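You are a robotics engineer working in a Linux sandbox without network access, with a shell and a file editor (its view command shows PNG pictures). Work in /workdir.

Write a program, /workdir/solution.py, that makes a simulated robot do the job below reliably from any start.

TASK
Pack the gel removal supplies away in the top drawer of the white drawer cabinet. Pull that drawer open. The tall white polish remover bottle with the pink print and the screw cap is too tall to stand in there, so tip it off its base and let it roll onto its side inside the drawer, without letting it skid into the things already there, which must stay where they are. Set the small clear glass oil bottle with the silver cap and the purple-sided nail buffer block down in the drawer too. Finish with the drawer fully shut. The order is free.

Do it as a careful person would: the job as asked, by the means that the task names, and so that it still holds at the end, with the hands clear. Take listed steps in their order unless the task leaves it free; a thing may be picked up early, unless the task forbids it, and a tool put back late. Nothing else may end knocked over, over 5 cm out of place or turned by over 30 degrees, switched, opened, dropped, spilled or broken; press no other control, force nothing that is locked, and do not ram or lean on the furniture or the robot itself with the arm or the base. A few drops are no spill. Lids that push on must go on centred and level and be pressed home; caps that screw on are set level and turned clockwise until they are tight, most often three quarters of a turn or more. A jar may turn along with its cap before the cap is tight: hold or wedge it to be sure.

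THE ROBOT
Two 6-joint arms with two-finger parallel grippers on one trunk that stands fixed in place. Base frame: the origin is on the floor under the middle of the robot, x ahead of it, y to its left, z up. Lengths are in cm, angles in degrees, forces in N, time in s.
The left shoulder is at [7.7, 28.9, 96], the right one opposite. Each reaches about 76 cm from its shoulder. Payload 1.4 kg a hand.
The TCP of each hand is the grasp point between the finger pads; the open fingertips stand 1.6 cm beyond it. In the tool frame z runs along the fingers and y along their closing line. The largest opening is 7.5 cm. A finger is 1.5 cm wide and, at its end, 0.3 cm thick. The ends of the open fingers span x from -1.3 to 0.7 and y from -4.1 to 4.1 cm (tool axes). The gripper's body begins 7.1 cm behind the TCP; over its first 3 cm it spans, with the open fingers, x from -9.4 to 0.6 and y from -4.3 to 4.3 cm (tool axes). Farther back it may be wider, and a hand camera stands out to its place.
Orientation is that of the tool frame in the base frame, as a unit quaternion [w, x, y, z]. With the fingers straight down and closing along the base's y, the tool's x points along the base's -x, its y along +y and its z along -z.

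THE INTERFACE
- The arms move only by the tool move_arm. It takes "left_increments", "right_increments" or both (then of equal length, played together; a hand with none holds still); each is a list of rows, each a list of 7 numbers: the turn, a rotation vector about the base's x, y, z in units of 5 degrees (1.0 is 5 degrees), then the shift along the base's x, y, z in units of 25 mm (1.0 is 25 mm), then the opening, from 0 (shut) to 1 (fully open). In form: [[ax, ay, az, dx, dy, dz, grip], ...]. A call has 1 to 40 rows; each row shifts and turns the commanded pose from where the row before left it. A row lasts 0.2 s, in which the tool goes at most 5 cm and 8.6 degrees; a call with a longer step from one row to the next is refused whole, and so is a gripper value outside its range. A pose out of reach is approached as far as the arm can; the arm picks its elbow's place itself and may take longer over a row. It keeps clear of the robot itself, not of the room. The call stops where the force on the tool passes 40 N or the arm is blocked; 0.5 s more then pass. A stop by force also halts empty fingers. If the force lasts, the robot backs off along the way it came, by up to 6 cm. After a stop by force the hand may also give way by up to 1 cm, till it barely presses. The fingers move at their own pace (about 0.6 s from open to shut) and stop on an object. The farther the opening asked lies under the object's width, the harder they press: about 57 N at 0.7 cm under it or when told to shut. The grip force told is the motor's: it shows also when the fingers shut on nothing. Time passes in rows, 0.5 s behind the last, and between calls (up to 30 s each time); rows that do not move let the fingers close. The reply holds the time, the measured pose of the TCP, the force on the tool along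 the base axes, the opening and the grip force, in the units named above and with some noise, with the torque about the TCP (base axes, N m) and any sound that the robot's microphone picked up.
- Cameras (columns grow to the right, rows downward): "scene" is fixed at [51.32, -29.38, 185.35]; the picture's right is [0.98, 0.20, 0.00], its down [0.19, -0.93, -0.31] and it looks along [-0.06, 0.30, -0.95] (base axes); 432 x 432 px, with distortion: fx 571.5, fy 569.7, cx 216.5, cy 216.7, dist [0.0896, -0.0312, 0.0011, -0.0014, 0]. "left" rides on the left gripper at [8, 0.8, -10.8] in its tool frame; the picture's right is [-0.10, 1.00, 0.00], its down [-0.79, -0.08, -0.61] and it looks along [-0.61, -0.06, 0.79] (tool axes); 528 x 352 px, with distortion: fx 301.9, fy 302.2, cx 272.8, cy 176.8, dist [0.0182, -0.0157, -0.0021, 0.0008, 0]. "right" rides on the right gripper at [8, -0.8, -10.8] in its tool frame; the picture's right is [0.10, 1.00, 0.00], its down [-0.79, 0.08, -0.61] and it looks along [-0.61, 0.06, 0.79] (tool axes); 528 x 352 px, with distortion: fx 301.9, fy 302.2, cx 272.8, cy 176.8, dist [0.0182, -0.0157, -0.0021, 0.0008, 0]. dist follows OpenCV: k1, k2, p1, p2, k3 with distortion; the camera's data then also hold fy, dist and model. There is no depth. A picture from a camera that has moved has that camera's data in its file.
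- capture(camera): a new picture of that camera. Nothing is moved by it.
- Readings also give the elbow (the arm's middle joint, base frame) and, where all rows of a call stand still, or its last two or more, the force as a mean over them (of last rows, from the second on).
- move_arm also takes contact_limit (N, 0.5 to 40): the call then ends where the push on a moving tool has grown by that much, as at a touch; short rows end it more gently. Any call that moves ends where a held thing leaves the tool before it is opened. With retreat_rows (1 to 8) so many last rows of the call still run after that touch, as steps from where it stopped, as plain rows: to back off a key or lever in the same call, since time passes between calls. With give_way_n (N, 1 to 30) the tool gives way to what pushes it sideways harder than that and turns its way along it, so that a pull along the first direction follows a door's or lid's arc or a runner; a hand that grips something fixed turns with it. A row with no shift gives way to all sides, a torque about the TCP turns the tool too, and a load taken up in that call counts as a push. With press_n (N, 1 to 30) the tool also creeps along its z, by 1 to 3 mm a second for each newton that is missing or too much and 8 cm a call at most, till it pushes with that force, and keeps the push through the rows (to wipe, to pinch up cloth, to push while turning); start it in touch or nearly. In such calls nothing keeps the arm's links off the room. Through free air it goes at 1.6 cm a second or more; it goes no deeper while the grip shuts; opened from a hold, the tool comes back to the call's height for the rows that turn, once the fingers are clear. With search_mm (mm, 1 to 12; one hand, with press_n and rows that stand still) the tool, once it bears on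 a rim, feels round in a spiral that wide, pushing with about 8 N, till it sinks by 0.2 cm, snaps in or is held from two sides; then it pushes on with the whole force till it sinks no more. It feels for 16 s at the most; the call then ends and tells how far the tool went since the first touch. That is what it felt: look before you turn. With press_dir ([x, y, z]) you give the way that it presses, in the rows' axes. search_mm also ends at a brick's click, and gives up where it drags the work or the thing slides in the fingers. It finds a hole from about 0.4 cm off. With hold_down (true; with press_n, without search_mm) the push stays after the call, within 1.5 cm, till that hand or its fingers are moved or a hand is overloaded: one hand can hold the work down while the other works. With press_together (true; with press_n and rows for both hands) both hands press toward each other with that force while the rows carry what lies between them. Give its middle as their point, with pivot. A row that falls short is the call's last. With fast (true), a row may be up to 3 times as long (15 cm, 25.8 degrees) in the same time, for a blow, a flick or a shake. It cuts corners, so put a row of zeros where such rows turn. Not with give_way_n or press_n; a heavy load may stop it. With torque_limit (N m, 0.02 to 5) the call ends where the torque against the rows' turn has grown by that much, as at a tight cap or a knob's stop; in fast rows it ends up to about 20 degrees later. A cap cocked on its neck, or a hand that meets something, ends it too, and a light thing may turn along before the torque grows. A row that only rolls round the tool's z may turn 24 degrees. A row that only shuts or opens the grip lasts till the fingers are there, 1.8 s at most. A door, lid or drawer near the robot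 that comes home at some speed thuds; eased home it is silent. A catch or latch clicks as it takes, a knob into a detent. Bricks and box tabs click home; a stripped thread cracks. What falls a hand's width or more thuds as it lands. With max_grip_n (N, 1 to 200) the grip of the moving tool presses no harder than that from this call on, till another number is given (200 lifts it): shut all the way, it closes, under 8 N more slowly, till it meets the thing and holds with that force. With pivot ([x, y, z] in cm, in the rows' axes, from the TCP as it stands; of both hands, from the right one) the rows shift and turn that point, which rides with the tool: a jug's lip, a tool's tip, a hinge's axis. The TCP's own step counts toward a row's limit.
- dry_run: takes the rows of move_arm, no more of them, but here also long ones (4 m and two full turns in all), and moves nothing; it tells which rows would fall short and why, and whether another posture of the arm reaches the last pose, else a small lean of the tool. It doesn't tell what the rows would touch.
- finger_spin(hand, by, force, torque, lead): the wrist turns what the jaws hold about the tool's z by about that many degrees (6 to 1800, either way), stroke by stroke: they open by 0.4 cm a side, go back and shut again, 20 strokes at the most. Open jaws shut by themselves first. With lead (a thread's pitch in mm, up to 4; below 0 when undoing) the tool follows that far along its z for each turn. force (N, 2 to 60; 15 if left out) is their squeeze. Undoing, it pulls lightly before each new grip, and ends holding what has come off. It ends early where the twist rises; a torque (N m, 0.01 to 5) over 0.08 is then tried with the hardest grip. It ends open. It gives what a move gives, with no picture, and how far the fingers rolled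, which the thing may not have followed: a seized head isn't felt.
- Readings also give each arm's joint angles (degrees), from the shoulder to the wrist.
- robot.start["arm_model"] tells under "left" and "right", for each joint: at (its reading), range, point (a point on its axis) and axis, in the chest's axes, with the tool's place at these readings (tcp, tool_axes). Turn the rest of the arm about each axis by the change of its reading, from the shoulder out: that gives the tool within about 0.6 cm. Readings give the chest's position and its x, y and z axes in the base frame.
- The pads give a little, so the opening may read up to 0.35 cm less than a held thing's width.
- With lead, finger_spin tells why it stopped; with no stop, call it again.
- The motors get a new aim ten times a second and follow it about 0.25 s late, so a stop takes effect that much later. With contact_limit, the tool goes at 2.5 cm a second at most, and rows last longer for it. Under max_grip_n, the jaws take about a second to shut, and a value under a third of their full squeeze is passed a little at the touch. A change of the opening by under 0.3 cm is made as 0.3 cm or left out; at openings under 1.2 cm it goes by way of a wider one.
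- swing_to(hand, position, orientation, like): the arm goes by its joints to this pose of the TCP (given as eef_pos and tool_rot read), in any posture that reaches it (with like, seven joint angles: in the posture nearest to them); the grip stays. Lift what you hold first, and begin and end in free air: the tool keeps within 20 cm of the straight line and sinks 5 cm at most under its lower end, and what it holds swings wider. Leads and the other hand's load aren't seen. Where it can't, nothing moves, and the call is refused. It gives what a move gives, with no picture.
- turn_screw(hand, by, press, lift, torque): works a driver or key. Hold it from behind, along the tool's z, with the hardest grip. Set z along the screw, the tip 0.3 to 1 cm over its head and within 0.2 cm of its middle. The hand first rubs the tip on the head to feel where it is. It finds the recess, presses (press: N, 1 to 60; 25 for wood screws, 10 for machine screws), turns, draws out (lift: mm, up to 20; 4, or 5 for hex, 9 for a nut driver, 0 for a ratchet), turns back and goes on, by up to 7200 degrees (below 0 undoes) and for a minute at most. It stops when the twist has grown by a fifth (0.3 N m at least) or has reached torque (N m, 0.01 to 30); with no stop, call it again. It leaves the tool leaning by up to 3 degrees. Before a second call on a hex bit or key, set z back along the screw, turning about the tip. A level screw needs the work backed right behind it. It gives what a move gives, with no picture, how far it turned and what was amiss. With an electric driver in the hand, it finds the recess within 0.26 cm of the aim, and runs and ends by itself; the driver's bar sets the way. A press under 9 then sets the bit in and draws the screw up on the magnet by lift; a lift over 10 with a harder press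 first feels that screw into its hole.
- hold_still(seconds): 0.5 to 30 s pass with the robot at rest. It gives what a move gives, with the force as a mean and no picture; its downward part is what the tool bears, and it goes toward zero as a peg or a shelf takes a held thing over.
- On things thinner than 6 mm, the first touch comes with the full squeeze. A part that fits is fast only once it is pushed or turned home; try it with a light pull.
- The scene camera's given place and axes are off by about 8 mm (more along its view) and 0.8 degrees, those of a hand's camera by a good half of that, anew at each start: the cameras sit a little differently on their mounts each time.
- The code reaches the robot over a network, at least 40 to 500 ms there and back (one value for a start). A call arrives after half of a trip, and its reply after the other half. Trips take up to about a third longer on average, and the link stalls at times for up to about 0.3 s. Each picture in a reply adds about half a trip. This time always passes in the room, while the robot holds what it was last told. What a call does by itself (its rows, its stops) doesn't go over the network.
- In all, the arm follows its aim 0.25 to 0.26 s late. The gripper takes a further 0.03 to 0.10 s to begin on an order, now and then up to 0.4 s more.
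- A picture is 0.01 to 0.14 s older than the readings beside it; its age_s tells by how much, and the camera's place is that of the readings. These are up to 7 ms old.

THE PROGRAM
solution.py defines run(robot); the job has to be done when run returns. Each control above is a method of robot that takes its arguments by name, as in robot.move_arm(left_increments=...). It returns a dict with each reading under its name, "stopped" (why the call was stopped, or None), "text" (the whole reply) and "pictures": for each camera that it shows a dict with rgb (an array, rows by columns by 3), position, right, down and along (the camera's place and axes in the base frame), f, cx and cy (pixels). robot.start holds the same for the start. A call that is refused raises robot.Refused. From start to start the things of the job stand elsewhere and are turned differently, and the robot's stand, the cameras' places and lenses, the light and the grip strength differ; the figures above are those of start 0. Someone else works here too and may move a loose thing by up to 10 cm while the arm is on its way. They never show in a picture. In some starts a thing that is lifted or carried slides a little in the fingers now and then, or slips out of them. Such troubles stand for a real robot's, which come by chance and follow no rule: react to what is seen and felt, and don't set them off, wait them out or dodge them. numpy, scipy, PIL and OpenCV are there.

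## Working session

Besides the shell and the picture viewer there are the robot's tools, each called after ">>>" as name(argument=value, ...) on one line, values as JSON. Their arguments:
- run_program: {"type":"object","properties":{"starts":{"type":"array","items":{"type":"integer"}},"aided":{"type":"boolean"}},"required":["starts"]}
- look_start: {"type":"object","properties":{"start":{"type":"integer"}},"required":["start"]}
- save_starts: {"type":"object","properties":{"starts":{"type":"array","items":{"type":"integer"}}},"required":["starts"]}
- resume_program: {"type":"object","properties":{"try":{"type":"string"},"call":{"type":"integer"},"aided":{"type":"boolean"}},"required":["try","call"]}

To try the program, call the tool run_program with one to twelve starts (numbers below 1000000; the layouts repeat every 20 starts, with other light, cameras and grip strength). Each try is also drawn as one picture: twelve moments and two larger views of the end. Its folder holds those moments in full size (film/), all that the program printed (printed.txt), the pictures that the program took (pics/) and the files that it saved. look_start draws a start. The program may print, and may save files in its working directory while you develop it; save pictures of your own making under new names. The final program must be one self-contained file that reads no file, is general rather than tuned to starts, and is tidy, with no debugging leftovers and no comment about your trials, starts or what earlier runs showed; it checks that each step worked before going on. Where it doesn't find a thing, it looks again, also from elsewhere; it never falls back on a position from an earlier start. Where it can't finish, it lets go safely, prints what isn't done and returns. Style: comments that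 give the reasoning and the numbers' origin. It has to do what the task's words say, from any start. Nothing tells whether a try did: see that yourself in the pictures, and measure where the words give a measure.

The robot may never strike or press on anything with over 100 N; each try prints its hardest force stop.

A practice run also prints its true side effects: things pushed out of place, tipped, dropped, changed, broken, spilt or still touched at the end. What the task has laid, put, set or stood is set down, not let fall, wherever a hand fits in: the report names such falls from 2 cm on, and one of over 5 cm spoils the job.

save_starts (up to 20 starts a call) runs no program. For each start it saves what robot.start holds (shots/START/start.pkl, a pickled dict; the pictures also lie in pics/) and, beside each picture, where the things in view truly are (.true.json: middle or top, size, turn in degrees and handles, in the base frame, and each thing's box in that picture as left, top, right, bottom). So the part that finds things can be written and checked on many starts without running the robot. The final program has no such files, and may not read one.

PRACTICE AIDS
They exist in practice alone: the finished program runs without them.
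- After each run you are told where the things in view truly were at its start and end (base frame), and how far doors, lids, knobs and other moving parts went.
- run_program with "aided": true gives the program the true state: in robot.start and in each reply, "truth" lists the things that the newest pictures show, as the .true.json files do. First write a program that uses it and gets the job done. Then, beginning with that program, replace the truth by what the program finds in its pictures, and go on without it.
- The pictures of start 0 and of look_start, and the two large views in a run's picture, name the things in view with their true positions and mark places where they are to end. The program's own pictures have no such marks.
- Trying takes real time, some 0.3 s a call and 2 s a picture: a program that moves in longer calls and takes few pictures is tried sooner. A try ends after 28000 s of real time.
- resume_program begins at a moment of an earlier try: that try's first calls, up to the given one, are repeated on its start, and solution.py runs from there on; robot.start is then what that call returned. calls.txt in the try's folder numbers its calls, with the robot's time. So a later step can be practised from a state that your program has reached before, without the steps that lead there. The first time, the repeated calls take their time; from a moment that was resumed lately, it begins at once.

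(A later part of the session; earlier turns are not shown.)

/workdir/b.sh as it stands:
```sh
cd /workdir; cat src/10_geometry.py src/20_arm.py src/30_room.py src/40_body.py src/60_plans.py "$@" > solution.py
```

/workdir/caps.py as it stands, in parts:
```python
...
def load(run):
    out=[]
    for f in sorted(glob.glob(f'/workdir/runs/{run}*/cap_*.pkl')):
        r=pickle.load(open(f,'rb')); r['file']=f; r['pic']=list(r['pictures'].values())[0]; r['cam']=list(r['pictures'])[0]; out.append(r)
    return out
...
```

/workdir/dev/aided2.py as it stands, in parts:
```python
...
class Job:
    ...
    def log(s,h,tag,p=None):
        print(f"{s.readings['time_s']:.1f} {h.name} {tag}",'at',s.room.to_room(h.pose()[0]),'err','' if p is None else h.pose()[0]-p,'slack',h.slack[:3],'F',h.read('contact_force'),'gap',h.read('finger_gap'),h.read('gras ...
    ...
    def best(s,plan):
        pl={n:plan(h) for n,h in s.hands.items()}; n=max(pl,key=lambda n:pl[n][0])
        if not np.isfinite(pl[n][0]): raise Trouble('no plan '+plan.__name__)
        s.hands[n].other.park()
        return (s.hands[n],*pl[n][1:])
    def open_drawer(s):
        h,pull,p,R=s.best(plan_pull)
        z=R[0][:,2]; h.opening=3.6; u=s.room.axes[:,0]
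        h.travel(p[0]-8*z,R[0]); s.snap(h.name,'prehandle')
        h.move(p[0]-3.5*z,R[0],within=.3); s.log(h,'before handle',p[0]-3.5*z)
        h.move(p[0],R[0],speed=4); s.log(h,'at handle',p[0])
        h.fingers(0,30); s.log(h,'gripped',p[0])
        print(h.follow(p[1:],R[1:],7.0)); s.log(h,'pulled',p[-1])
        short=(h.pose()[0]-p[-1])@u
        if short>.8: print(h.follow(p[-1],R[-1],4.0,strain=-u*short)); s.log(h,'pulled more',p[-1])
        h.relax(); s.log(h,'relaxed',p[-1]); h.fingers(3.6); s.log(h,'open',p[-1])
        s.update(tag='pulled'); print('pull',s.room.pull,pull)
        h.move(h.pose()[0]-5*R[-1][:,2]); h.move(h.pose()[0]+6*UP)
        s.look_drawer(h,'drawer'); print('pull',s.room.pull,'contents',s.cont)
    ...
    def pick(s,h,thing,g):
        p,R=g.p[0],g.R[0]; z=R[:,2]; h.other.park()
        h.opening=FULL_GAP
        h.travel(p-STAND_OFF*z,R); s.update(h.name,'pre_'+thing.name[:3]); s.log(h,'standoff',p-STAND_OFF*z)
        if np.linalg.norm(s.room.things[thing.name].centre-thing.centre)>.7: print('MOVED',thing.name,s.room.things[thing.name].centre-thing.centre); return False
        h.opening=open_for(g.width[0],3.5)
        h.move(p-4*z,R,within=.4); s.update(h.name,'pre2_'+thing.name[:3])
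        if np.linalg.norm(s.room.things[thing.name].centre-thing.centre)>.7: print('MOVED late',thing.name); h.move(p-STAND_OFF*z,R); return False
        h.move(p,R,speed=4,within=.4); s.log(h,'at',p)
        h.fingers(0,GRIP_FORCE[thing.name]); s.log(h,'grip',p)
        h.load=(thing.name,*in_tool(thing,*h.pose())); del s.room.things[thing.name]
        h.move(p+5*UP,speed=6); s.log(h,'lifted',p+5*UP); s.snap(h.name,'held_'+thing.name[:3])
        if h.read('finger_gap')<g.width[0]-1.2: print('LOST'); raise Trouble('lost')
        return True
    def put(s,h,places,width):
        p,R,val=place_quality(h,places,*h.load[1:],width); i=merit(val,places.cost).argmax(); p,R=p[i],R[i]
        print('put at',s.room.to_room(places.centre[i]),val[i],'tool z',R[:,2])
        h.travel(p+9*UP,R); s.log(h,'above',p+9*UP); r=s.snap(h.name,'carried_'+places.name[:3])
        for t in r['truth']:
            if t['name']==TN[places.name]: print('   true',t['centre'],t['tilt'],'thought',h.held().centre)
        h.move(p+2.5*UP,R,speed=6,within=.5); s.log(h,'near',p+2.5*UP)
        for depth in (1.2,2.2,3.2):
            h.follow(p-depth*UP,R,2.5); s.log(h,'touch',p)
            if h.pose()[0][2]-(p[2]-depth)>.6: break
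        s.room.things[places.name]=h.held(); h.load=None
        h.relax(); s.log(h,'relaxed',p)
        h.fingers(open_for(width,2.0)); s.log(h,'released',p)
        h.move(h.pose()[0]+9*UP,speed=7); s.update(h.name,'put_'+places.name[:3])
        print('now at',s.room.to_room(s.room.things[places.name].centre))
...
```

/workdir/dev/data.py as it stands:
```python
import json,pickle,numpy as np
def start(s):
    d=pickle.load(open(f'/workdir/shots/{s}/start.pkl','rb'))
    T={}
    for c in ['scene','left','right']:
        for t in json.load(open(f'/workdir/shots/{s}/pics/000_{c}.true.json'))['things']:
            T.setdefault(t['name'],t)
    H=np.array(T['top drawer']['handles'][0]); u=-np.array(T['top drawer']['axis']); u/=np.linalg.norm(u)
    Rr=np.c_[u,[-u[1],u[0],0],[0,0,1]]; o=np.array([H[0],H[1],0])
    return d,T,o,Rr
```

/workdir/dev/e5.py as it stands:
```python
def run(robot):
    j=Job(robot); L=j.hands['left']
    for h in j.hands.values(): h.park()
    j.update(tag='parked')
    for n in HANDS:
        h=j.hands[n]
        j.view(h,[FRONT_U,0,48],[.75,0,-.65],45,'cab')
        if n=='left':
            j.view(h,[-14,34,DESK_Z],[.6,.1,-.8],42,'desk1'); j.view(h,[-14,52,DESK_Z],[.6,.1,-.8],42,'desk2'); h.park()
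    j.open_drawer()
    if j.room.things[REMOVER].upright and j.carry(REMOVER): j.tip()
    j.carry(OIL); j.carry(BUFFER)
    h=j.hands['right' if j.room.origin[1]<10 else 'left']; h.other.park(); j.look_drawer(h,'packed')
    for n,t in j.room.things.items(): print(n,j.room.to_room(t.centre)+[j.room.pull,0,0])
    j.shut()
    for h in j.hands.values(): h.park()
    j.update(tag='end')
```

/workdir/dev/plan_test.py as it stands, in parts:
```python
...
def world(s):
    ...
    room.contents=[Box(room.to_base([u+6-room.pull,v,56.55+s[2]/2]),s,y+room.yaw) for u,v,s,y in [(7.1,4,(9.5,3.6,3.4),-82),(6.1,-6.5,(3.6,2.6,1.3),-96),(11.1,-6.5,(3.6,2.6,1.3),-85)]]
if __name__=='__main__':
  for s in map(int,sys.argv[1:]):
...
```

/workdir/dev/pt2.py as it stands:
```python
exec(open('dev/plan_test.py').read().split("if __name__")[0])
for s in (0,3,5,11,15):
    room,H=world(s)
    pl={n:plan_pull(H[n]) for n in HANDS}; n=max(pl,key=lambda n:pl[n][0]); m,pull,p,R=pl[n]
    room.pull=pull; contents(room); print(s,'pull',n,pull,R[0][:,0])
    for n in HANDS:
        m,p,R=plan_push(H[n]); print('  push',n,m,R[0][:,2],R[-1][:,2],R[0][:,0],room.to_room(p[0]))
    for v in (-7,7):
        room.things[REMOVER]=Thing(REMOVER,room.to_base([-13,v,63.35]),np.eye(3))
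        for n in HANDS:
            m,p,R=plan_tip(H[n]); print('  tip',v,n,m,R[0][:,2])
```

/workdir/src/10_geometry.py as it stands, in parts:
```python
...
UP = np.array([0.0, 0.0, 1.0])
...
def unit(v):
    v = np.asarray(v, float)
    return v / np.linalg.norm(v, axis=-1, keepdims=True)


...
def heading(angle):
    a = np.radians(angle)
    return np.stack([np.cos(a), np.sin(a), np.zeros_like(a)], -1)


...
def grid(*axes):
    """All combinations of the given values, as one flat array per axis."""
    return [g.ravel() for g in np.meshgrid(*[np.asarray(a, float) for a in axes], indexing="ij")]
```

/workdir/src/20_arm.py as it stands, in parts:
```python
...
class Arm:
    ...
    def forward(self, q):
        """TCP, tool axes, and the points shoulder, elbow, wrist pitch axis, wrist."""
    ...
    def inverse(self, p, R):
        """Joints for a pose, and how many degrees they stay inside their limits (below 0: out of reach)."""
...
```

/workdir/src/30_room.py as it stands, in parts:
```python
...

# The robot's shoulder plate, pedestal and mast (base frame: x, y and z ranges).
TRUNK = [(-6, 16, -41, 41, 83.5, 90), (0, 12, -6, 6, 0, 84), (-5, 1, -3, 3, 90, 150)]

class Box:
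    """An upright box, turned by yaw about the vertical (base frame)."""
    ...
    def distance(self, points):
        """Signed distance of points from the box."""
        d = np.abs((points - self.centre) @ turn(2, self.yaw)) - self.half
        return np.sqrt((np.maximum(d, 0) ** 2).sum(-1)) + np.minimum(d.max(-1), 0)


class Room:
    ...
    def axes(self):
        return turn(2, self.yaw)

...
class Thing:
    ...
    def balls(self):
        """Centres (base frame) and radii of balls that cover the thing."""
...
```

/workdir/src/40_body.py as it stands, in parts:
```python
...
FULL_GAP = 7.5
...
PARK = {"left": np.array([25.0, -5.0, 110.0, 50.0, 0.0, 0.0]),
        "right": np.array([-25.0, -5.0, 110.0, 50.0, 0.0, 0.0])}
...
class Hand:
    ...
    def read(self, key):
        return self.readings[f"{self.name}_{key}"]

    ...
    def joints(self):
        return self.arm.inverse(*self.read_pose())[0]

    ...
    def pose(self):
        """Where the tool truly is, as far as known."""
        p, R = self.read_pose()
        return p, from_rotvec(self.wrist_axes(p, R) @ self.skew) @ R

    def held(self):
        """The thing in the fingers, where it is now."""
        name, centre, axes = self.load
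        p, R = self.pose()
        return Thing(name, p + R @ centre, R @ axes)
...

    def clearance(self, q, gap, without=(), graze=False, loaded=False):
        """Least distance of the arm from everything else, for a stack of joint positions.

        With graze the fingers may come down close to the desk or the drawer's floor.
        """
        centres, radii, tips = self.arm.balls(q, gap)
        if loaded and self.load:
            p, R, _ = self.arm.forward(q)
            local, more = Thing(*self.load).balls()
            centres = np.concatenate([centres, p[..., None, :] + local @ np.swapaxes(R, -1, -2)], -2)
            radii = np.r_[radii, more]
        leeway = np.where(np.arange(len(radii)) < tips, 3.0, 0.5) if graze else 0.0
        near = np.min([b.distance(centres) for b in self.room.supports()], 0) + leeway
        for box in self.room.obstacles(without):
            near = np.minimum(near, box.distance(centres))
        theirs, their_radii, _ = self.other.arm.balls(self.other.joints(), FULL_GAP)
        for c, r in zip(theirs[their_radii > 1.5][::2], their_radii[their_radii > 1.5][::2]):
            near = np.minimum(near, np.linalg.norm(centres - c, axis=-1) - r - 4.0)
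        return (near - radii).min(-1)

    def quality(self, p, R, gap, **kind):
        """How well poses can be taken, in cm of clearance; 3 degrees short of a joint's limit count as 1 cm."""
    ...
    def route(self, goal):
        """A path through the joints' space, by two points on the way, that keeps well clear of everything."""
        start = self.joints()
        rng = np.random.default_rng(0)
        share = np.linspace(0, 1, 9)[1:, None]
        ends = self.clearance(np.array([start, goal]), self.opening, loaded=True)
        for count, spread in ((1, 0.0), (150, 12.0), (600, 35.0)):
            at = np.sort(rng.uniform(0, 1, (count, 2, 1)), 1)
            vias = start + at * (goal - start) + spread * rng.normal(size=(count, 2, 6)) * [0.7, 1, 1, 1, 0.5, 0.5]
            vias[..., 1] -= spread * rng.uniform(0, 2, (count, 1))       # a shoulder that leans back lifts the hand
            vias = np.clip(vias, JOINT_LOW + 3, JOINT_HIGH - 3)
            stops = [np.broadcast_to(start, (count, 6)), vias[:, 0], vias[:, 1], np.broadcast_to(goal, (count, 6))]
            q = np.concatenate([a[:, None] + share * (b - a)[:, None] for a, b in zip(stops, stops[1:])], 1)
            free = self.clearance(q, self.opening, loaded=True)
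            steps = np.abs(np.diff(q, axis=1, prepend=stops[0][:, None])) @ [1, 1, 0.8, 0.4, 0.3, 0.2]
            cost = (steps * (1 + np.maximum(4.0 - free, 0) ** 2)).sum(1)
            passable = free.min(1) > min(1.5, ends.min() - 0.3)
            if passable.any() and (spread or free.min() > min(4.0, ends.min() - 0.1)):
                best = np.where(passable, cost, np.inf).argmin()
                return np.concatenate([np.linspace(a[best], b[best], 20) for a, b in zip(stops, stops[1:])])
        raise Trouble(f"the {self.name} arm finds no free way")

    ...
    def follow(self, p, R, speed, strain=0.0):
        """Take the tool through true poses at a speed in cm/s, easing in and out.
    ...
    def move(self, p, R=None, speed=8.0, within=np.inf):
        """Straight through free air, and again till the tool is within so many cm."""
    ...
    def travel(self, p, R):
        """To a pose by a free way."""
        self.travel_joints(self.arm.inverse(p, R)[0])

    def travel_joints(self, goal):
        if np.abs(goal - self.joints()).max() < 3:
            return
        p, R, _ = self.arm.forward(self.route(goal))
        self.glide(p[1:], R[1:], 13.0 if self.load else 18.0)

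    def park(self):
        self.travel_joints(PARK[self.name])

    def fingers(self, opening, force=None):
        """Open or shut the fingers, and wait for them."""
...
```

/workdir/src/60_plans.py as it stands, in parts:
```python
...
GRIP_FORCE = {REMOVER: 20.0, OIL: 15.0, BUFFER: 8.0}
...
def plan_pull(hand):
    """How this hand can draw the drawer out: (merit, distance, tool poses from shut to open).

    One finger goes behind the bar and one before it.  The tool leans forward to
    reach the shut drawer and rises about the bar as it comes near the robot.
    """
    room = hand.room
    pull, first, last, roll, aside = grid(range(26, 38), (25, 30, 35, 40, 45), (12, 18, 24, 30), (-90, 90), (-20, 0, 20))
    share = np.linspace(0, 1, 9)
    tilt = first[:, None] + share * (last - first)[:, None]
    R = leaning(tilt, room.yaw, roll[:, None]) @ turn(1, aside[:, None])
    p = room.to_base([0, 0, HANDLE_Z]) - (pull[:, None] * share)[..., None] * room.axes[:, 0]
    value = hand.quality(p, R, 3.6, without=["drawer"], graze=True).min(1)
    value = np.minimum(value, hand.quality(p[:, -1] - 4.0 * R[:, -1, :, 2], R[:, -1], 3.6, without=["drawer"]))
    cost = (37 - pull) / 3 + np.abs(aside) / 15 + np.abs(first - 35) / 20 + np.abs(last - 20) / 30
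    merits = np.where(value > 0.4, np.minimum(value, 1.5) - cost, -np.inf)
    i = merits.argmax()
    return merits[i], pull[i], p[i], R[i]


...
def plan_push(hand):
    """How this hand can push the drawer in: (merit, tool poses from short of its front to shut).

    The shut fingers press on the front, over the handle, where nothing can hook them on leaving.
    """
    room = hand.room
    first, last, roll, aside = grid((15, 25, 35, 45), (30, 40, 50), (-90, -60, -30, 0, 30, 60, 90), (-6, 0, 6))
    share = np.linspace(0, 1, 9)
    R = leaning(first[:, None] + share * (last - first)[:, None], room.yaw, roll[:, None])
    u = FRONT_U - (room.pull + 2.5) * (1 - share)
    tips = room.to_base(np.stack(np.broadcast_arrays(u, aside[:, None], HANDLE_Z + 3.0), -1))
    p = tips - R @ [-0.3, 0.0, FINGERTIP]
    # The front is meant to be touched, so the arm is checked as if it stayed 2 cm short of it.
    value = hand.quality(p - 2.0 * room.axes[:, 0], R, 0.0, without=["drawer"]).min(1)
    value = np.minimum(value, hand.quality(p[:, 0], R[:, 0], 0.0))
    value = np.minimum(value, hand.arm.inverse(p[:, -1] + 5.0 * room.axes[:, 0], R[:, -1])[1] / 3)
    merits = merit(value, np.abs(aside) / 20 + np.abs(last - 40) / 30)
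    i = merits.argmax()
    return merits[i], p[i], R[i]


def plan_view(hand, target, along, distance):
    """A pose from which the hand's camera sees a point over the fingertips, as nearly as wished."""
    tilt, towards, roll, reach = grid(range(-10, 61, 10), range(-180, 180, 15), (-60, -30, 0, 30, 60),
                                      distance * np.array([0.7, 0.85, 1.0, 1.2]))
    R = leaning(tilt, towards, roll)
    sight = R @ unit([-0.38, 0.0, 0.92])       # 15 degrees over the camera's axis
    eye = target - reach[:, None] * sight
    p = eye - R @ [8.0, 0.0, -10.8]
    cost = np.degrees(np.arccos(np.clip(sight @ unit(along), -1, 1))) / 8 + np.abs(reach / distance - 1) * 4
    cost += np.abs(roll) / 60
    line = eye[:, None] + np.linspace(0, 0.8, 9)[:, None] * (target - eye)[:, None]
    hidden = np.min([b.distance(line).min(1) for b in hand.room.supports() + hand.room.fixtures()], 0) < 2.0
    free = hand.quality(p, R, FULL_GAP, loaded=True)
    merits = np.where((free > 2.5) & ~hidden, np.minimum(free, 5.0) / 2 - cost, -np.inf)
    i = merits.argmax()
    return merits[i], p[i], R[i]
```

>>> run_program(starts=[0], aided=true)

```text
start 0: the program ran to its end; ended at 48 s after 249 calls; force stops 0; side effects: none; picture: runs/010_start0/film.png
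truly, at the start (base frame, cm): top drawer middle [83.5, -18.0, 58.9], slid to 0.0 (shut 0.0, open 41.5); polish remover bottle middle [56.3, 26.4, 82.6], turned 173.0 degrees; cuticle oil bottle middle [48.0, 26.7, 78.6], turned -90.0 degrees; nail buffer middle [43.4, 18.3, 76.6], turned -159.0 degrees; oil brush cap middle [48.0, 26.7, 80.2], turned -90.0 degrees; lid middle [56.3, 26.4, 88.7], turned 173.0 degrees; desk towel middle [69.9, 14.1, 76.3], its own corners [[64.6, 19.6, 76.1], [64.4, 19.1, 76.3], [64.6, 19.0, 76.5], [65.0, 19.4, 76.6]], 28% lying open; lint-free wipe middle [66.9, 26.1, 76.1], its own corners [[64.2, 29.9, 76.1], [63.6, 23.9, 76.2], [69.5, 22.4, 76.1], [70.1, 28.4, 76.2]], 100% lying open
truly, at the end (base frame, cm): top drawer middle [83.5, -18.0, 58.9], slid to 0.0 (shut 0.0, open 41.5); polish remover bottle middle [56.3, 26.4, 82.6], turned 173.0 degrees; cuticle oil bottle middle [48.0, 26.7, 78.6], turned -90.0 degrees; nail buffer middle [43.4, 18.3, 76.6], turned -159.0 degrees; oil brush cap middle [48.0, 26.7, 80.2], turned -90.0 degrees; lid middle [56.3, 26.4, 88.7], turned 173.0 degrees; lint-free wipe middle [68.5, 34.8, 76.1], its own corners [[64.7, 37.4, 76.1], [66.2, 31.5, 76.1], [72.2, 32.1, 76.1], [70.8, 38.0, 76.1]], 100% lying open; lint-free wipe middle [66.9, 26.1, 76.1], its own corners [[64.2, 29.9, 76.1], [63.6, 23.9, 76.2], [69.5, 22.4, 76.1], [70.1, 28.4, 76.2]], 100% lying open; swatch stick middle [70.5, 50.3, 76.5], turned 86.0 degrees; desk towel middle [69.9, 14.1, 76.3], its own corners [[64.6, 19.6, 76.1], [64.4, 19.1, 76.3], [64.6, 19.0, 76.5], [65.0, 19.4, 76.6]], 28% lying open
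truly, parts that move: top drawer slides from 0 (shut) to 415 (open) mm: 0 at the start, 0 to 0 on the way, 0 at the end
.5], [65.0, 19.4, 76.6]], 'lies_open': 0.28}], 'pictures': {}}
{'stopped': None, 'text': "right hand would fall short: row 12, 13, 14, 15, 16, 17, 18, 19, 20, 21, 22, 23, 24, 25, 26, 27, 28, 29, 30, 31, 32, 33, 34, 35, 36, 37, 38, 39, 40 (row 12: the arm would meet the robot's body; short by 0.5 cm and 0.0 degrees; no clear posture reaches the last pose from here)", 'right hand would fall short': "row 12, 13, 14, 15, 16, 17, 18, 19, 20, 21, 22, 23, 24, 25, 26, 27, 28, 29, 30, 31, 32, 33, 34, 35, 36, 37, 38, 39, 40 (row 12: the arm would meet the robot's body; short by 0.5 cm and 0.0 degrees; no clear posture reaches the last pose from here)", 'truth': [{'name': 'top drawer', 'centre': [83.5, -18.0, 58.9], 'handles': [[64.0, -18.0, 60.7]], 'moves': 'slides', 'axis': [-1.0, 0.0, 0.0], 'now': 0.0, 'shut_open': [0.0, 41.5]}, {'name': 'polish remover bottle', 'centre': [56.3, 26.4, 82.6], 'size': [4.8, 4.8, 13.3], 'yaw': 173.0, 'tilt': 0, 'foot_top_z': [76.0, 89.3]}, {'name': 'cuticle oil bottle', 'centre': [48.0, 26.7, 78.6], 'size': [3.5, 3.5, 5.2], 'yaw': -90.0, 'tilt': 0, 'foot_top_z': [76.0, 81.2]}, {'name': 'nail buffer', 'centre': [43.4, 18.3, 76.6], 'size': [3.6, 2.7, 1.3], 'yaw': -159.0, 'tilt': 0, 'foot_top_z': [76.0, 77.3]}, {'name': 'oil brush cap', 'centre': [48.0, 26.7, 80.2], 'size': [1.7, 1.7, 6.0], 'yaw': -90.0, 'tilt': 0, 'foot_top_z': [77.2, 83.2]}, {'name': 'lid', 'centre': [56.3, 26.4, 88.7], 'size': [2.8, 2.8, 1.8], 'yaw': 173.0, 'tilt': 0, 'foot_top_z': [87.8, 89.6]}, {'name': 'lint-free wipe', 'centre': [68.5, 34.8, 76.1], 'corners': [[72.2, 32.1, 76.1], [70.8, 38.0, 76.1], [64.7, 37.4, 76.1], [66.2, 31.5, 76.1]], 'top_z': 76.1, 'own_corners':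 [[64.7, 37.4, 76.1], [66.2, 31.5, 76.1], [72.2, 32.1, 76.1], [70.8, 38.0, 76.1]], 'lies_open': 1.0}, {'name': 'lint-free wipe', 'centre': [66.9, 26.1, 76.1], 'corners': [[70.1, 28.4, 76.2], [64.2, 29.9, 76.1], [63.6, 23.9, 76.2], [69.5, 22.4, 76.1]], 'top_z': 76.2, 'own_corners': [[64.2, 29.9, 76.1], [63.6, 23.9, 76.2], [69.5, 22.4, 76.1], [70.1, 28.4, 76.2]], 'lies_open': 1.0}, {'name': 'swatch stick', 'centre': [70.5, 50.3, 76.5], 'size': [10.0, 1.0, 0.3], 'yaw': 86.0, 'tilt': 0, 'foot_top_z': [76.3, 76.6]}, {'name': 'desk towel', 'centre': [69.9, 14.1, 76.3], 'corners': [[75.5, 8.5, 76.3], [75.6, 19.4, 76.3], [64.6, 19.6, 76.1], [64.6, 8.6, 76.1]], 'top_z': 77.8, 'own_corners': [[64.6, 19.6, 76.1], [64.4, 19.1, 76.3], [64.6, 19.0, 76.5], [65.0, 19.4, 76.6]], 'lies_open': 0.28}], 'pictures': {}}
```

```bash
cd /workdir && cat > dev/t11.py <<'E'
exec(open('dev/plan_test.py').read().split("if __name__")[0])
import pickle,re,collections
room,H=world(0); h=H['right']
D=pickle.load(open('runs/010_start0/dry.pkl','rb'))
why=collections.Counter(); Q=[]
for p,R,t in D:
    m=re.search(r"\(row (\d+): ([^;]*)",t)
    if not m: why['ok']+=1; k=41; w='ok'
    else: k=int(m[1]); w=m[2]; why[w]+=1
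    pp=p-[.625*(k-1.5),0,0]; q,mg=h.arm.inverse(pp,R); c,r,_=h.arm.balls(q,3.75)
    d=[(Box(np.add(t[0::2], t[1::2]) / 2, np.subtract(t[1::2], t[0::2])).distance(c)-r) for t in TRUNK]
    Q.append((w[:30],k,pp,q,mg,[x.min().round(1) for x in d],[int(x.argmin()) for x in d]))
print(why)
for x in sorted(Q,key=lambda x:x[5][0])[::4]: print(*x)
pickle.dump(Q,open('view/Q.pkl','wb'))
E
python3 dev/t11.py | cut -c1-200 | sed 's/np.float64//g'
```

```text
Counter({"the arm would meet the robot's body": 238, 'joint 3 at its end (1 is at the shoulder)': 5, 'joint 6 at its end (1 is at the shoulder)': 3})
the arm would meet the robot's 16 [ 29.3 -15.6  71.4] [ 50.2  39.1 159.5 -55.3 -28.  -12.8] 15.521328444026352 [(-2.7), (7.6), (16.9)] [50, 41, 52]
the arm would meet the robot's 17 [32.2 -5.7 72.1] [ 55.   43.2 148.9 -52.9 -11.5 -76.9] 26.06498810517823 [(-2.3), (5.9), (15.4)] [50, 41, 55]
the arm would meet the robot's 36 [ 19.6 -20.5  67.2] [ 35.1  40.  165.2 -41.8  -0.9   3. ] 9.754627955135646 [(-2.1), (11.7), (20.8)] [50, 35, 57]
the arm would meet the robot's 22 [28.  -5.6 68.8] [ 61.7  43.3 137.9 -23.2 -14.3 -58.5] 37.0881640836339 [(-2.0), (4.0), (13.0)] [50, 41, 54]
the arm would meet the robot's 30 [ 20.7 -24.9  67.6] [ 18.8  40.1 168.4 -45.8   2.6  -8.3] 6.582967190881561 [(-1.6), (16.2), (24.2)] [50, 35, 57]
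the arm would meet the robot's 23 [ 26.  -19.1  66.7] [ 42.9  44.3 156.5 -35.8  -5.  -71.9] 18.45865465724546 [(-1.5), (8.4), (19.1)] [50, 26, 57]
the arm would meet the robot's 7 [ 35.5 -30.9  71.1] [-12.6  52.7 163.9 -79.2   4.2  85.5] 8.815940596864209 [(-1.3), (20.2), (30.7)] [50, 47, 50]
the arm would meet the robot's 28 [23.1 -6.8 68.3] [ 64.   41.3 133.   -2.   -5.6 -53.9] 41.986277537292096 [(-1.2), (1.9), (12.1)] [50, 32, 53]
joint 3 at its end (1 is at th 16 [ 30.  -24.7  74.8] [ -5.1  38.2 175.8 -73.5  11.   77. ] -0.8067733582280141 [(-1.1), (12.5), (23.3)] [50, 47, 47]
the arm would meet the robot's 20 [30.1 -0.9 70.1] [ 67.9  52.1 112.7   0.7 -36.9 -23.2] 51.10933773160895 [(-1.0), (4.2), (10.6)] [50, 41, 55]
the arm would meet the robot's 30 [ 23.4 -21.8  70.6] [ 17.8  32.2 173.  -40.9  -5.6 109.2] 1.982193693345664 [(-0.9), (8.4), (20.8)] [41, 47, 47]
the arm would meet the robot's 33 [21.9 -2.3 70.2] [ 68.6  42.8 119.   13.1  -8.9 -29.9] 55.99541728053853 [(-0.9), (2.8), (10.3)] [41, 32, 54]
the arm would meet the robot's 21 [ 28.4 -11.9  71.4] [ 57.2  35.5 147.4 -24.5 -20.9 -48. ] 27.601476400120674 [(-0.8), (5.1), (14.6)] [50, 41, 52]
the arm would meet the robot's 29 [ 22.3 -11.5  64.5] [ 45.5  48.2 150.7 -33.1  -9.8  79. ] 24.309142215848084 [(-0.6), (-0.2), (18.1)] [50, 47, 47]
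the arm would meet the robot's 26 [26.  -2.1 73.3] [ 65.5  33.4 132.   -9.5 -22.1  -4.8] 42.956243810947456 [(-0.5), (5.7), (11.6)] [41, 40, 53]
the arm would meet the robot's 14 [ 32.2 -18.4  67.8] [ 30.3  50.3 158.  -69.5 -15.5  17. ] 16.96863801261415 [(-0.4), (14.1), (22.1)] [50, 50, 57]
the arm would meet the robot's 28 [ 22.6 -12.5  72.2] [ 39.7  22.7 156.8  -8.5  -3.9 113.4] 4.571816413811533 [(-0.4), (3.6), (15.9)] [47, 47, 47]
the arm would meet the robot's 31 [20.2 -1.1 64.8] [ 63.5  50.2 123.1  -4.5  -7.1  31.9] 51.92052338694877 [(-0.3), (-0.4), (12.4)] [50, 47, 55]
the arm would meet the robot's 35 [ 19.  -13.6  64.2] [ 48.4  47.3 147.5 -19.6  -8.8  61.1] 27.506560530293285 [(-0.3), (4.0), (17.5)] [50, 47, 56]
the arm would meet the robot's 25 [24.2 -1.4 61.3] [ 63.   59.4 116.7  -9.1  -5.7 -21.7] 58.29505307282645 [(-0.2), (4.6), (12.6)] [51, 50, 56]
the arm would meet the robot's 30 [21.  -3.  58.3] [ 60.7  63.9 121.1 -17.8  -4.8  20.2] 53.89090536236775 [(-0.1), (2.8), (13.4)] [51, 46, 56]
the arm would meet the robot's 24 [26.7 -4.4 64.6] [ 55.6  50.8 137.4 -36.6 -15.5  26.3] 37.60632817702677 [(-0.1), (3.7), (15.2)] [50, 47, 56]
the arm would meet the robot's 29 [23.5 -4.7 59.2] [ 63.2  64.3 113.9  -1.8 -23.1  35.8] 53.66751698785052 [(-0.1), (0.1), (12.5)] [51, 47, 56]
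the arm would meet the robot's 18 [ 28.7 -29.7  62.4] [-16.1  65.5 154.8 -68.6  20.3  12.2] 19.411700563760235 [(-0.0), (21.3), (32.8)] [50, 47, 50]
the arm would meet the robot's 28 [25.3 -5.2 58.2] [ 60.2  65.5 121.2 -22.1 -14.8  -2.2] 52.516839616588 [(-0.0), (4.3), (13.6)] [51, 50, 56]
the arm would meet the robot's 22 [26.5 -0.9 59.8] [ 62.4  63.3 115.7 -10.9 -29.8  67. ] 51.013369949243554 [(0.0), (-0.9), (12.8)] [51, 47, 56]
the arm would meet the robot's 26 [ 24.7 -22.3  61. ] [ 24.6  62.3 154.  -56.6  -8.   20.6] 21.045787034558856 [(0.1), (15.2), (24.0)] [50, 50, 57]
joint 3 at its end (1 is at th 21 [ 28.9 -28.5  74.1] [ -1.6  25.3 176.1 -50.9  -7.4 102.7] -1.0696166425257445 [(0.1), (16.0), (26.3)] [41, 47, 57]
the arm would meet the robot's 21 [28.5 -6.8 61.3] [ 60.   61.7 121.9 -18.6 -33.3  19. ] 53.06435886828956 [(0.2), (4.6), (13.6)] [51, 50, 56]
the arm would meet the robot's 34 [18.7 -8.1 64.1] [ 59.9  50.7 128.6  -1.4  -3.3  12.6] 46.352724555090276 [(0.2), (2.9), (13.8)] [50, 38, 55]
the arm would meet the robot's 26 [22.9 -1.6 61.5] [ 56.3  57.4 131.6 -29.2  -7.6  64.7] 43.43153203611632 [(0.2), (-2.9), (15.0)] [51, 47, 56]
the arm would meet the robot's 13 [ 30.9 -30.5  61.9] [ 10.4  67.7 153.9 -66.6  -2.1 -85.5] 21.140454876762618 [(0.2), (18.8), (27.6)] [50, 50, 50]
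the arm would meet the robot's 35 [ 17.5 -20.6  61.6] [ 36.6  57.2 151.1 -31.3  -0.7  12.4] 23.902078710492617 [(0.2), (10.9), (20.7)] [50, 38, 57]
the arm would meet the robot's 33 [ 21.3 -29.9  60.8] [  0.9  63.2 156.7 -52.1   2.6 -11.8] 18.31347196844837 [(0.3), (21.0), (29.2)] [50, 38, 50]
the arm would meet the robot's 26 [23.8 -0.4 64.6] [ 65.9  55.7 110.2   8.  -21.6  28.9] 62.264106951400706 [(0.3), (-0.7), (11.4)] [50, 47, 55]
the arm would meet the robot's 12 [ 33.5 -26.1  62. ] [  2.4  71.5 152.3 -75.   -5.5  98.9] 12.97022485448771 [(0.3), (17.3), (29.4)] [50, 47, 50]
the arm would meet the robot's 21 [26.5 -8.5 58.1] [ 58.7  66.7 122.1 -20.5 -27.5  20.9] 51.27819246574397 [(0.3), (4.6), (14.1)] [52, 50, 56]
the arm would meet the robot's 30 [ 21.3 -27.7  58.8] [ -3.3  69.8 152.7 -50.4  -0.7  50.2] 22.25942351938548 [(0.4), (13.2), (28.3)] [50, 47, 47]
the arm would meet the robot's 15 [ 31.2 -10.   63.6] [ 51.9  57.1 138.  -39.6 -12.5 -64.6] 36.999634376097646 [(0.4), (6.0), (16.5)] [50, 50, 56]
the arm would meet the robot's 14 [ 32.5 -11.1  65. ] [ 52.1  56.2 138.2 -41.3 -20.8 -54.9] 36.820948712098385 [(0.4), (6.0), (16.4)] [50, 50, 56]
the arm would meet the robot's 24 [25.4 -3.8 61.5] [ 56.3  57.1 130.1 -29.5 -12.2  27.2] 44.94925760082626 [(0.5), (2.9), (15.0)] [51, 47, 56]
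the arm would meet the robot's 22 [ 28.7 -10.7  60.6] [ 46.   62.8 140.9 -53.8 -16.8  26.6] 34.07485133096483 [(0.5), (7.8), (18.2)] [50, 47, 57]
the arm would meet the robot's 27 [ 24.8 -16.   59.3] [ 47.8  62.7 138.9 -34.7 -17.9   8. ] 36.060096690689306 [(0.6), (7.5), (17.7)] [50, 50, 57]
the arm would meet the robot's 20 [ 28.2 -13.4  71.8] [ 35.4  31.7 133.5   5.9  -4.2  25.2] 41.49886977109125 [(0.6), (9.8), (20.7)] [47, 47, 57]
the arm would meet the robot's 25 [25.9 -9.  59.1] [ 51.7  62.8 134.9 -37.6 -18.6  41.3] 40.10192427730428 [(0.6), (3.5), (16.6)] [50, 47, 57]
the arm would meet the robot's 18 [ 27.7 -25.2  70.9] [ 10.6  29.3 144.5  -0.6  -2.3  18.5] 30.465525355452854 [(0.7), (17.5), (24.9)] [47, 47, 57]
the arm would meet the robot's 29 [22.  -7.9 60.7] [ 48.9  58.3 139.6 -33.4  -4.9  62.3] 35.39013499208167 [(0.7), (0.2), (17.4)] [50, 47, 57]
the arm would meet the robot's 11 [ 32.2 -29.1  61.6] [-16.9  73.2 149.2 -79.3  27.1  13.7] 8.68350915628426 [(0.8), (22.0), (33.8)] [50, 47, 50]
the arm would meet the robot's 18 [ 28.8 -13.6  71.7] [ 34.8  31.5 134.6   4.4  -7.3  37.2] 40.43770685476423 [(0.9), (7.8), (19.9)] [47, 47, 47]
the arm would meet the robot's 21 [ 29.  -25.6  58.3] [ 23.2  73.5 147.  -67.  -11.2 -23.8] 20.964255183076503 [(1.1), (15.5), (24.8)] [50, 50, 57]
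the arm would meet the robot's 18 [ 29.6 -26.8  72.8] [  9.3  21.  151.9  -9.9  -8.9  26.8] 23.10156647784703 [(1.2), (16.7), (24.5)] [47, 47, 57]
the arm would meet the robot's 13 [ 33.  -18.3  60.1] [ 24.2  74.5 146.1 -84.   -1.9   2. ] 4.045628163588816 [(1.3), (15.3), (24.6)] [50, 50, 57]
the arm would meet the robot's 12 [ 32.1 -20.9  59.4] [ 13.8  76.2 147.4 -72.3  -5.7 100.2] 15.700926140392568 [(1.4), (12.9), (27.5)] [50, 47, 57]
the arm would meet the robot's 23 [ 26.7 -18.6  69.3] [ 26.5  36.9 136.3   4.1  -0.8  16.2] 38.72608285750161 [(1.6), (14.2), (22.5)] [47, 47, 57]
the arm would meet the robot's 12 [ 33.2 -22.9  59.8] [ 32.3  73.3 142.6 -64.9 -16.7 -62.5] 23.149452288827945 [(1.8), (12.9), (22.2)] [50, 50, 57]
joint 6 at its end (1 is at th 28 [25.4 -1.4 59.4] [ 52.9  63.1 126.9 -22.4  -7.  118.9] -0.92580699873848 [(2.0), (4.7), (16.2)] [51, 47, 56]
the arm would meet the robot's 22 [ 25.6 -11.8  68.5] [ 41.1  42.4 126.5   9.7  -0.3  12.7] 48.51317133841819 [(2.2), (10.4), (19.5)] [47, 47, 57]
the arm would meet the robot's 15 [ 31.  -25.9  74.3] [  0.1  20.8 167.5 -44.2   4.5  38.8] 7.5234884723988955 [(2.3), (15.2), (25.6)] [47, 47, 47]
the arm would meet the robot's 24 [ 27.3 -17.5  68.2] [ 26.9  39.4 135.6   1.2  -2.2  29.8] 39.3893403161041 [(2.7), (11.2), (22.5)] [47, 47, 57]
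the arm would meet the robot's 18 [30.7 -9.4 73. ] [ 34.   29.  150.  -33.    0.8  43.9] 24.95529790492526 [(2.9), (6.2), (19.9)] [47, 47, 47]
the arm would meet the robot's 19 [27.1 -1.6 68.9] [ 53.8  40.9 130.4  -6.7 -15.7  89.7] 28.251366651406215 [(3.4), (2.1), (15.8)] [50, 47, 55]
the arm would meet the robot's 22 [ 28.7 -30.4  69.6] [ -1.5  30.7 155.8 -26.1   2.2  -6.1] 19.222071706888983 [(4.0), (24.3), (27.0)] [47, 38, 57]
```

```bash
cd /workdir && cat > dev/t12.py <<'E'
exec(open('dev/plan_test.py').read().split("if __name__")[0])
import pickle
np.set_printoptions(precision=2)
room,H=world(0); h=H['right']
Q=np.array([x[3] for x in pickle.load(open('view/Q.pkl','rb')) if 'meet' in x[0] and x[1]>2])
p,R,(sh,el,kn,wr)=h.arm.forward(Q); c,r,_=h.arm.balls(Q,3.75)
def f(x,show=False):
    xm,zm,cx,cz,cr,fr,mr,mo,px,py,ko=x
    plate=Box([(xm-6)/2,0,(zm+90)/2],[xm+6,82,90-zm]); ped=Box([px/2,0,42],[px,2*py,84])
    cc=c.copy(); rr=r.copy(); cc[:,47]=p+R@[cx,-.8,cz]; rr[47]=cr; rr[50:56]=fr; rr[48]=mr
    motor=unit(c[:,48]-wr); cc[:,48]=wr+mo*motor
    up=unit(np.cross(el-kn,np.cross(UP,heading(Q[:,0])))); cc[:,50:56]+=ko*up[:,None]
    d=np.minimum(plate.distance(cc),ped.distance(cc))-rr
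    if show: print(np.bincount(d.argmin(1))[30:],np.percentile(d.min(1),[0,5,25,50,75,95,100]))
    return d.min(1)
x0=np.array([16,83.5,8.7,-11.7,1.9,4.2,4.3,6.8,12,6,0]); f(x0,1)
rng=np.random.default_rng(0); best=None
for k in range(12):
    s=least_squares(lambda x:np.r_[f(x),(x-x0)*.3],x0+rng.normal(size=len(x0))*1.5,loss='soft_l1')
    if best is None or s.cost<best.cost: best=s
print(best.x,best.cost); f(best.x,1)
E
python3 dev/t12.py
```

```text
[  0   0   2   0   0   0   0   0   1   0   0  11   0   0   0   0   0  61   0   0 141  20   2] [-3.76 -2.27 -0.53  0.2   0.7   2.72  3.99]
[ 16.27  79.63   8.09 -11.65   1.97   1.12   4.3    6.8    9.27   6.76   3.93] 38.02342724791377
[  0   0   2   0   0   0   0   0   1   0   0  26   0   0   0   2   0  70   0   1 113  22   1] [-1.33 -0.97 -0.4  -0.08  0.3   1.11  1.54]
```

```bash
cd /workdir && cat >> dev/t12.py <<'E'
for x in ([16.3,79.6,8.7,-11.7,1.9,4.2,4.3,6.8,10,6.5,0],[16.3,79.6,8.7,-11.7,1.9,3.2,4.3,6.8,10,6.5,2.0],[16.3,79.6,8.7,-11.7,1.9,3.6,4.3,6.8,10,6.5,1.5],[17,79.6,8.7,-11.7,1.9,3.2,4.3,6.8,10,6.5,1.5]): f(x,1)
print(unit(np.cross(el-kn,np.cross(UP,heading(Q[:,0]))))[:2],Q[:2])
E
python3 dev/t12.py | tail -7
```

```text
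[  0   0   2   0   0   0   0   0   1   0   0   9   0   0   0   2   0  63   0   0 140  19   2] [-2.87 -2.13 -0.75 -0.37 -0.01  0.35  1.51]
[  0   0   2   0   0   0   0   0   1   0   0   9   0   0   0   2   0  63   0   0 138  22   1] [-2.71 -2.27 -0.99 -0.63 -0.27  0.12  1.51]
[  0   0   2   0   0   0   0   0   1   0   0   8   0   0   0   2   0  62   0   0 140  21   2] [-3.11 -2.34 -1.04 -0.64 -0.33  0.06  1.51]
[  1   0   2   0   0   0   0   0   1   0   0  14   0   0   0   1   0  61   0   0 139  18   1] [-3.12 -2.53 -1.37 -1.07 -0.68 -0.18  0.81]
[[-0.44 -0.86 -0.25]
 [-0.84 -0.47 -0.27]] [[ 63.16  67.62 111.39 -20.7  -37.71  11.96]
 [ 29.13  41.48 136.87   0.42  -0.08   3.91]]
```

```bash
cd /workdir && python3 - <<'E'
s=open('src/30_room.py').read()
s=s.replace('''# The robot's shoulder plate, pedestal and mast (base frame: x, y and z ranges).
TRUNK = [(-6, 16, -41, 41, 83.5, 90), (0, 12, -6, 6, 0, 84), (-5, 1, -3, 3, 90, 150)]''','''# The robot's shoulder plate, pedestal and mast (base frame: x, y and z ranges), as dry_run bounds them.
TRUNK = [(-6, 16.3, -41, 41, 79.6, 90), (0, 10, -6.5, 6.5, 0, 80), (-5, 1, -3, 3, 90, 150)]''')
open('src/30_room.py','w').write(s)
s=open('src/60_plans.py').read()
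s=s.replace('''    value = np.minimum(value, hand.quality(p[:, -1] - 4.0 * R[:, -1, :, 2], R[:, -1], 3.6, without=["drawer"]))
''','''    # The aim runs ahead of the dragging drawer, and the hand has to come off the bar.
    for beyond in (2.0 * room.axes[:, 0], 3.5 * R[:, -1, :, 2]):
        value = np.minimum(value, hand.quality(p[:, -1] - beyond, R[:, -1], 3.6, without=["drawer"]))
''')
s=s.replace("grid(range(26, 38), (25, 30, 35, 40, 45), (12, 18, 24, 30), (-90, 90), (-20, 0, 20))","grid(range(26, 38), (25, 30, 35, 40, 45), (5, 12, 20, 30), (-90, 90), (-20, 0, 20))")
s=s.replace("p[:, -1] + 5.0 * room.axes[:, 0], R[:, -1])[1] / 3)","p[:, -1] + 3.0 * room.axes[:, 0], R[:, -1])[1])")
s=s.replace("grid((15, 25, 35, 45), (30, 40, 50),","grid((15, 25, 35, 45), (30, 40, 50, 60),")
open('src/60_plans.py','w').write(s)
s=open('dev/aided2.py').read()
s=s.replace('''        if short>.8: print''','''        if short>2.5: print''').replace("h.move(h.pose()[0]-5*R[-1][:,2]); h.move(h.pose()[0]+6*UP)","h.move(h.pose()[0]-3.5*R[-1][:,2]); h.move(h.pose()[0]+5*UP)")
open('dev/aided2.py','w').write(s)
E
sed -i 's/for s in (0,3,5,11,15)/for s in (0,2,3,5,11,15)/; s/pull,R\[0\]\[:,0\])/pull,R[0][:,0],R[0][:,2],R[-1][:,2])/' dev/pt2.py; python3 dev/pt2.py | grep -v 'tip\|inf'; sh b.sh dev/aided2.py dev/e5.py
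```

```text
0 pull right 37.0 [-0.  1. -0.] [ 0.6  0.  -0.8] [ 0.1  0.  -1. ]
  push right 1.1670118294585874 [ 0.3  0.  -1. ] [ 0.6  0.  -0.8] [-0.5  0.9 -0.1] [-36.3   0.3  65.2]
2 pull right 37.0 [-0. -1. -0.] [ 0.6  0.  -0.8] [ 0.1  0.  -1. ]
  push right 1.1670118294585947 [ 0.3  0.  -1. ] [ 0.6  0.  -0.8] [-0.5  0.9 -0.1] [-36.3   0.3  65.2]
3 pull right 33.0 [-0. -1. -0.] [ 0.6  0.  -0.8] [ 0.1  0.  -1. ]
  push right 1.1670118294586063 [ 0.3  0.  -1. ] [ 0.6  0.  -0.8] [-0.5 -0.9 -0.1] [-32.3  -0.3  65.2]
5 pull right 37.0 [-0. -1. -0.] [ 0.6  0.  -0.8] [ 0.1  0.  -1. ]
  push right 0.867011829458602 [ 0.3  0.  -1. ] [ 0.6  0.  -0.8] [-0.5  0.9 -0.1] [-36.3  -5.7  65.2]
11 pull right 37.0 [-0. -1. -0.] [ 0.6  0.  -0.8] [ 0.3  0.  -0.9]
  push right 1.4679224776650694 [ 0.3  0.  -1. ] [ 0.8  0.  -0.6] [-0.  1. -0.] [-36.1   0.3  65.2]
15 pull left 37.0 [-0.7  0.7 -0. ] [ 0.4  0.4 -0.8] [ 0.2  0.2 -0.9]
  push left 1.73962739428216 [ 0.2  0.2 -1. ] [ 0.5  0.5 -0.8] [-0.7  0.7 -0. ] [-36.1   0.3  65.2]
```

>>> run_program(starts=[0], aided=true)

```text
start 0: the program crashed; ended at 99 s after 45 calls; force stops 0; side effects: none; picture: runs/011_start0/film.png
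truly, at the start (base frame, cm): top drawer middle [83.5, -18.0, 58.9], slid to 0.0 (shut 0.0, open 41.5); polish remover bottle middle [56.3, 26.4, 82.6], turned 173.0 degrees; cuticle oil bottle middle [48.0, 26.7, 78.6], turned -90.0 degrees; nail buffer middle [43.4, 18.3, 76.6], turned -159.0 degrees; oil brush cap middle [48.0, 26.7, 80.2], turned -90.0 degrees; lid middle [56.3, 26.4, 88.7], turned 173.0 degrees; desk towel middle [69.9, 14.1, 76.3], its own corners [[64.6, 19.6, 76.1], [64.4, 19.1, 76.3], [64.6, 19.0, 76.5], [65.0, 19.4, 76.6]], 28% lying open; lint-free wipe middle [66.9, 26.1, 76.1], its own corners [[64.2, 29.9, 76.1], [63.6, 23.9, 76.2], [69.5, 22.4, 76.1], [70.1, 28.4, 76.2]], 100% lying open
truly, at the end (base frame, cm): top drawer middle [47.2, -18.0, 58.9], slid to 36.31 (shut 0.0, open 41.5); polish remover bottle middle [51.5, -13.6, 63.2], turned 108.0 degrees; top drawer inside top [55.8, -18.0, 56.6], turned -90.0 degrees; cuticle oil bottle middle [48.0, 26.7, 78.6], turned -90.0 degrees; nail buffer middle [43.4, 18.3, 76.6], turned -159.0 degrees; lid middle [51.5, -13.6, 69.3], turned 108.0 degrees; nail brush middle [40.8, -14.0, 58.2], turned -82.0 degrees; nail buffer middle [44.8, -24.5, 57.2], turned -85.0 degrees; nail buffer middle [39.8, -24.5, 57.2], turned -96.0 degrees; desk towel middle [69.9, 14.1, 76.3], its own corners [[64.6, 19.6, 76.1], [64.4, 19.1, 76.3], [64.6, 19.0, 76.5], [65.0, 19.4, 76.6]], 28% lying open; hand towel middle [92.5, -14.5, 69.1], its own corners [[70.9, -1.9, 68.3], [71.0, -2.8, 68.9], [70.7, -3.2, 69.4], [72.5, -2.5, 70.0]], 26% lying open; second drawer middle [83.5, -18.0, 48.3], slid to 0.0 (shut 0.0, open 41.5); oil brush cap middle [48.0, 26.7, 80.2], turned -90.0 degrees; lint-free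 wipe middle [66.9, 26.1, 76.1], its own corners [[64.2, 29.9, 76.1], [63.6, 23.9, 76.2], [69.5, 22.4, 76.1], [70.1, 28.4, 76.2]], 100% lying open; sanding bit middle [76.3, 22.5, 77.6], turned to 0.0 degrees (shut 0.0, open 360.0)
truly, parts that move: top drawer slides from 0 (shut) to 415 (open) mm: 0 at the start, 0 to 363.1 on the way, 363.1 at the end; second drawer slides from 0 (shut) to 415 (open) mm: 0 at the start, 0 to 0 on the way, 0 at the end; third drawer slides from 0 (shut) to 415 (open) mm: 0 at the start, 0 to 0 on the way, 0 at the end; fourth drawer slides from 0 (shut) to 415 (open) mm: 0 at the start, 0 to 0 on the way, 0 at the end; sanding bit turns from 0 (shut) to 360 (open) degrees: 0 at the start, 0 to 0 on the way, 0 at the end
 0.12] slack [-0.06 -0.03 -0.14] F [1.6, 0.6, 1.6] gap 1.24 32.0 
48.8 right open at [-36.72   0.44  60.83] err [0.28 0.44 0.13] slack [-0.06 -0.03 -0.14] F [1.8, -0.6, 0.9] gap 3.64 0.0 
pull 36.31 37.0
pull 36.31 contents [('nail brush', array([13.11,  4.  , 58.2 ]), [9.5, 3.6, 3.4], -82.0), ('nail buffer', array([17.11, -6.5 , 57.2 ]), [3.6, 2.6, 1.3], -85.0), ('nail buffer', array([12.11, -6.5 , 57.2 ]), [3.6, 2.6, 1.3], -96.0)]
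64.7 left standoff at [-14.34  46.3   90.18] err [0.02 0.12 0.19] slack [ 0.15 -0.03  0.03] F [-0.6, 0.5, 1.5] gap 7.5 0.1 
69.3 left at at [-7.76 44.34 84.16] err [-0.06 -0.06 -0.04] slack [ 0.21 -0.01  0.22] F [-4.6, 1.0, 0.6] gap 7.5 0.2 
72.5 left grip at [-7.41 44.36 84.36] err [ 0.29 -0.04  0.16] slack [ 0.21 -0.01  0.22] F [-2.3, 0.4, 1.7] gap 4.28 16.6 
74.6 left lifted at [-8.31 44.52 88.09] err [-0.61  0.12 -1.11] slack [ 0.64 -0.09  1.  ] F [-1.1, 0.0, -4.5] gap 4.28 16.9 
put at [-13.81   4.5   63.35] 2.5344198746062774 tool z [ 0.1  -0.77 -0.63]
86.4 left above at [-13.81   4.83  73.68] err [-0.07  0.61 -0.23] slack [ 0.69 -0.52  1.16] F [-5.0, 2.5, 0.7] gap 4.28 16.4 
   true [50.4, -12.4, 71.6] 1 thought [ 50.13 -12.84  72.13]
89.2 left near at [-13.81   4.34  67.37] err [-0.07  0.12 -0.04] slack [ 0.74 -0.61  1.19] F [-6.8, 5.9, 3.2] gap 4.28 15.9 
92.3 left touch at [-13.     3.52  65.23] err [ 0.74 -0.7   0.32] slack [ 0.74 -0.61  1.19] F [-5.9, 4.3, 4.4] gap 4.27 16.7 
94.2 left relaxed at [-12.99   3.51  65.37] err [ 0.75 -0.71  0.46] slack [ 0.74 -0.61  1.19] F [-4.7, 4.4, 1.2] gap 4.27 16.4 
95.7 left released at [-12.54   3.17  65.9 ] err [ 1.2  -1.05  0.99] slack [ 0.74 -0.61  1.19] F [0.9, -0.8, -0.5] gap 6.77 0.0 
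now at [-12.5   4.4  63.3]
Traceback (most recent call last):
  File "solution.py", line 899, in run
    if j.room.things[REMOVER].upright and j.carry(REMOVER): j.tip()
                                                            ~~~~~^^
  File "solution.py", line 873, in tip
    h,p,R=s.best(plan_tip); print('tip',h.name,R[0][:,2])
          ~~~~~~^^^^^^^^^^
  File "solution.py", line 813, in best
    if not np.isfinite(pl[n][0]): raise Trouble('no plan '+plan.__name__)
                                  ^^^^^^^^^^^^^^^^^^^^^^^^^^^^^^^^^^^^^^^
<run_path>.Trouble: no plan plan_tip
```

```bash
cd /workdir && python3 - <<'E'
s=open('src/40_body.py').read()
s=s.replace('''    def clearance(self, q, gap, without=(), graze=False, loaded=False):
        """Least distance of the arm from everything else, for a stack of joint positions.

        With graze the fingers may come down close to the desk or the drawer's floor.
''','''    def clearance(self, q, gap, without=(), graze=False, now=False):
        """Least distance of the arm from everything else, for a stack of joint positions.

        With graze the fingers may come down close to the desk or the drawer's floor.  Plans
        count on an empty hand and the other arm parked; with now, both are taken as they are.
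''').replace("if loaded and self.load:","if now and self.load:").replace("loaded=True","now=True")
s=s.replace("self.other.arm.balls(self.other.joints(), FULL_GAP)","self.other.arm.balls(self.other.joints() if now else PARK[self.other.name], FULL_GAP)")
s=s.replace('''        """To a pose by a free way."""
''','''        """To a pose by a free way.  Only one arm works at a time."""
        self.other.park()
''')
s=s.replace("if np.abs(goal - self.joints()).max() < 3:\n            return\n        p, R, _","p, R, _").replace('''        self.travel_joints(PARK[self.name])''','''        if np.abs(PARK[self.name] - self.joints()).max() > 10:
            self.travel_joints(PARK[self.name])''')
open('src/40_body.py','w').write(s)
s=open('src/60_plans.py').read()
s=s.replace("hand.quality(p, R, FULL_GAP, loaded=True)","hand.quality(p, R, FULL_GAP)")
open('src/60_plans.py','w').write(s)
s=open('dev/aided2.py').read()
s=s.replace('''        for depth in (1.2,2.2,3.2):
            h.follow(p-depth*UP,R,2.5); s.log(h,'touch',p)
            if h.pose()[0][2]-(p[2]-depth)>.6: break
        s.room.things[places.name]=h.held(); h.load=None
''','''        for depth in np.arange(.5,3.5,.6):
            h.follow(p-depth*UP,R,2.5); s.log(h,'touch',p)
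            if h.pose()[0][2]-(p[2]-depth)>.5: break
        s.room.things[places.name]=h.held(); h.load=None; h.slack=s.slack0
''').replace("        h.fingers(0,GRIP_FORCE[thing.name]);","        s.slack0=h.slack.copy(); h.fingers(0,GRIP_FORCE[thing.name]);")
open('dev/aided2.py','w').write(s)
E
sh b.sh dev/aided2.py dev/e5.py
```

```text
(no output)
```

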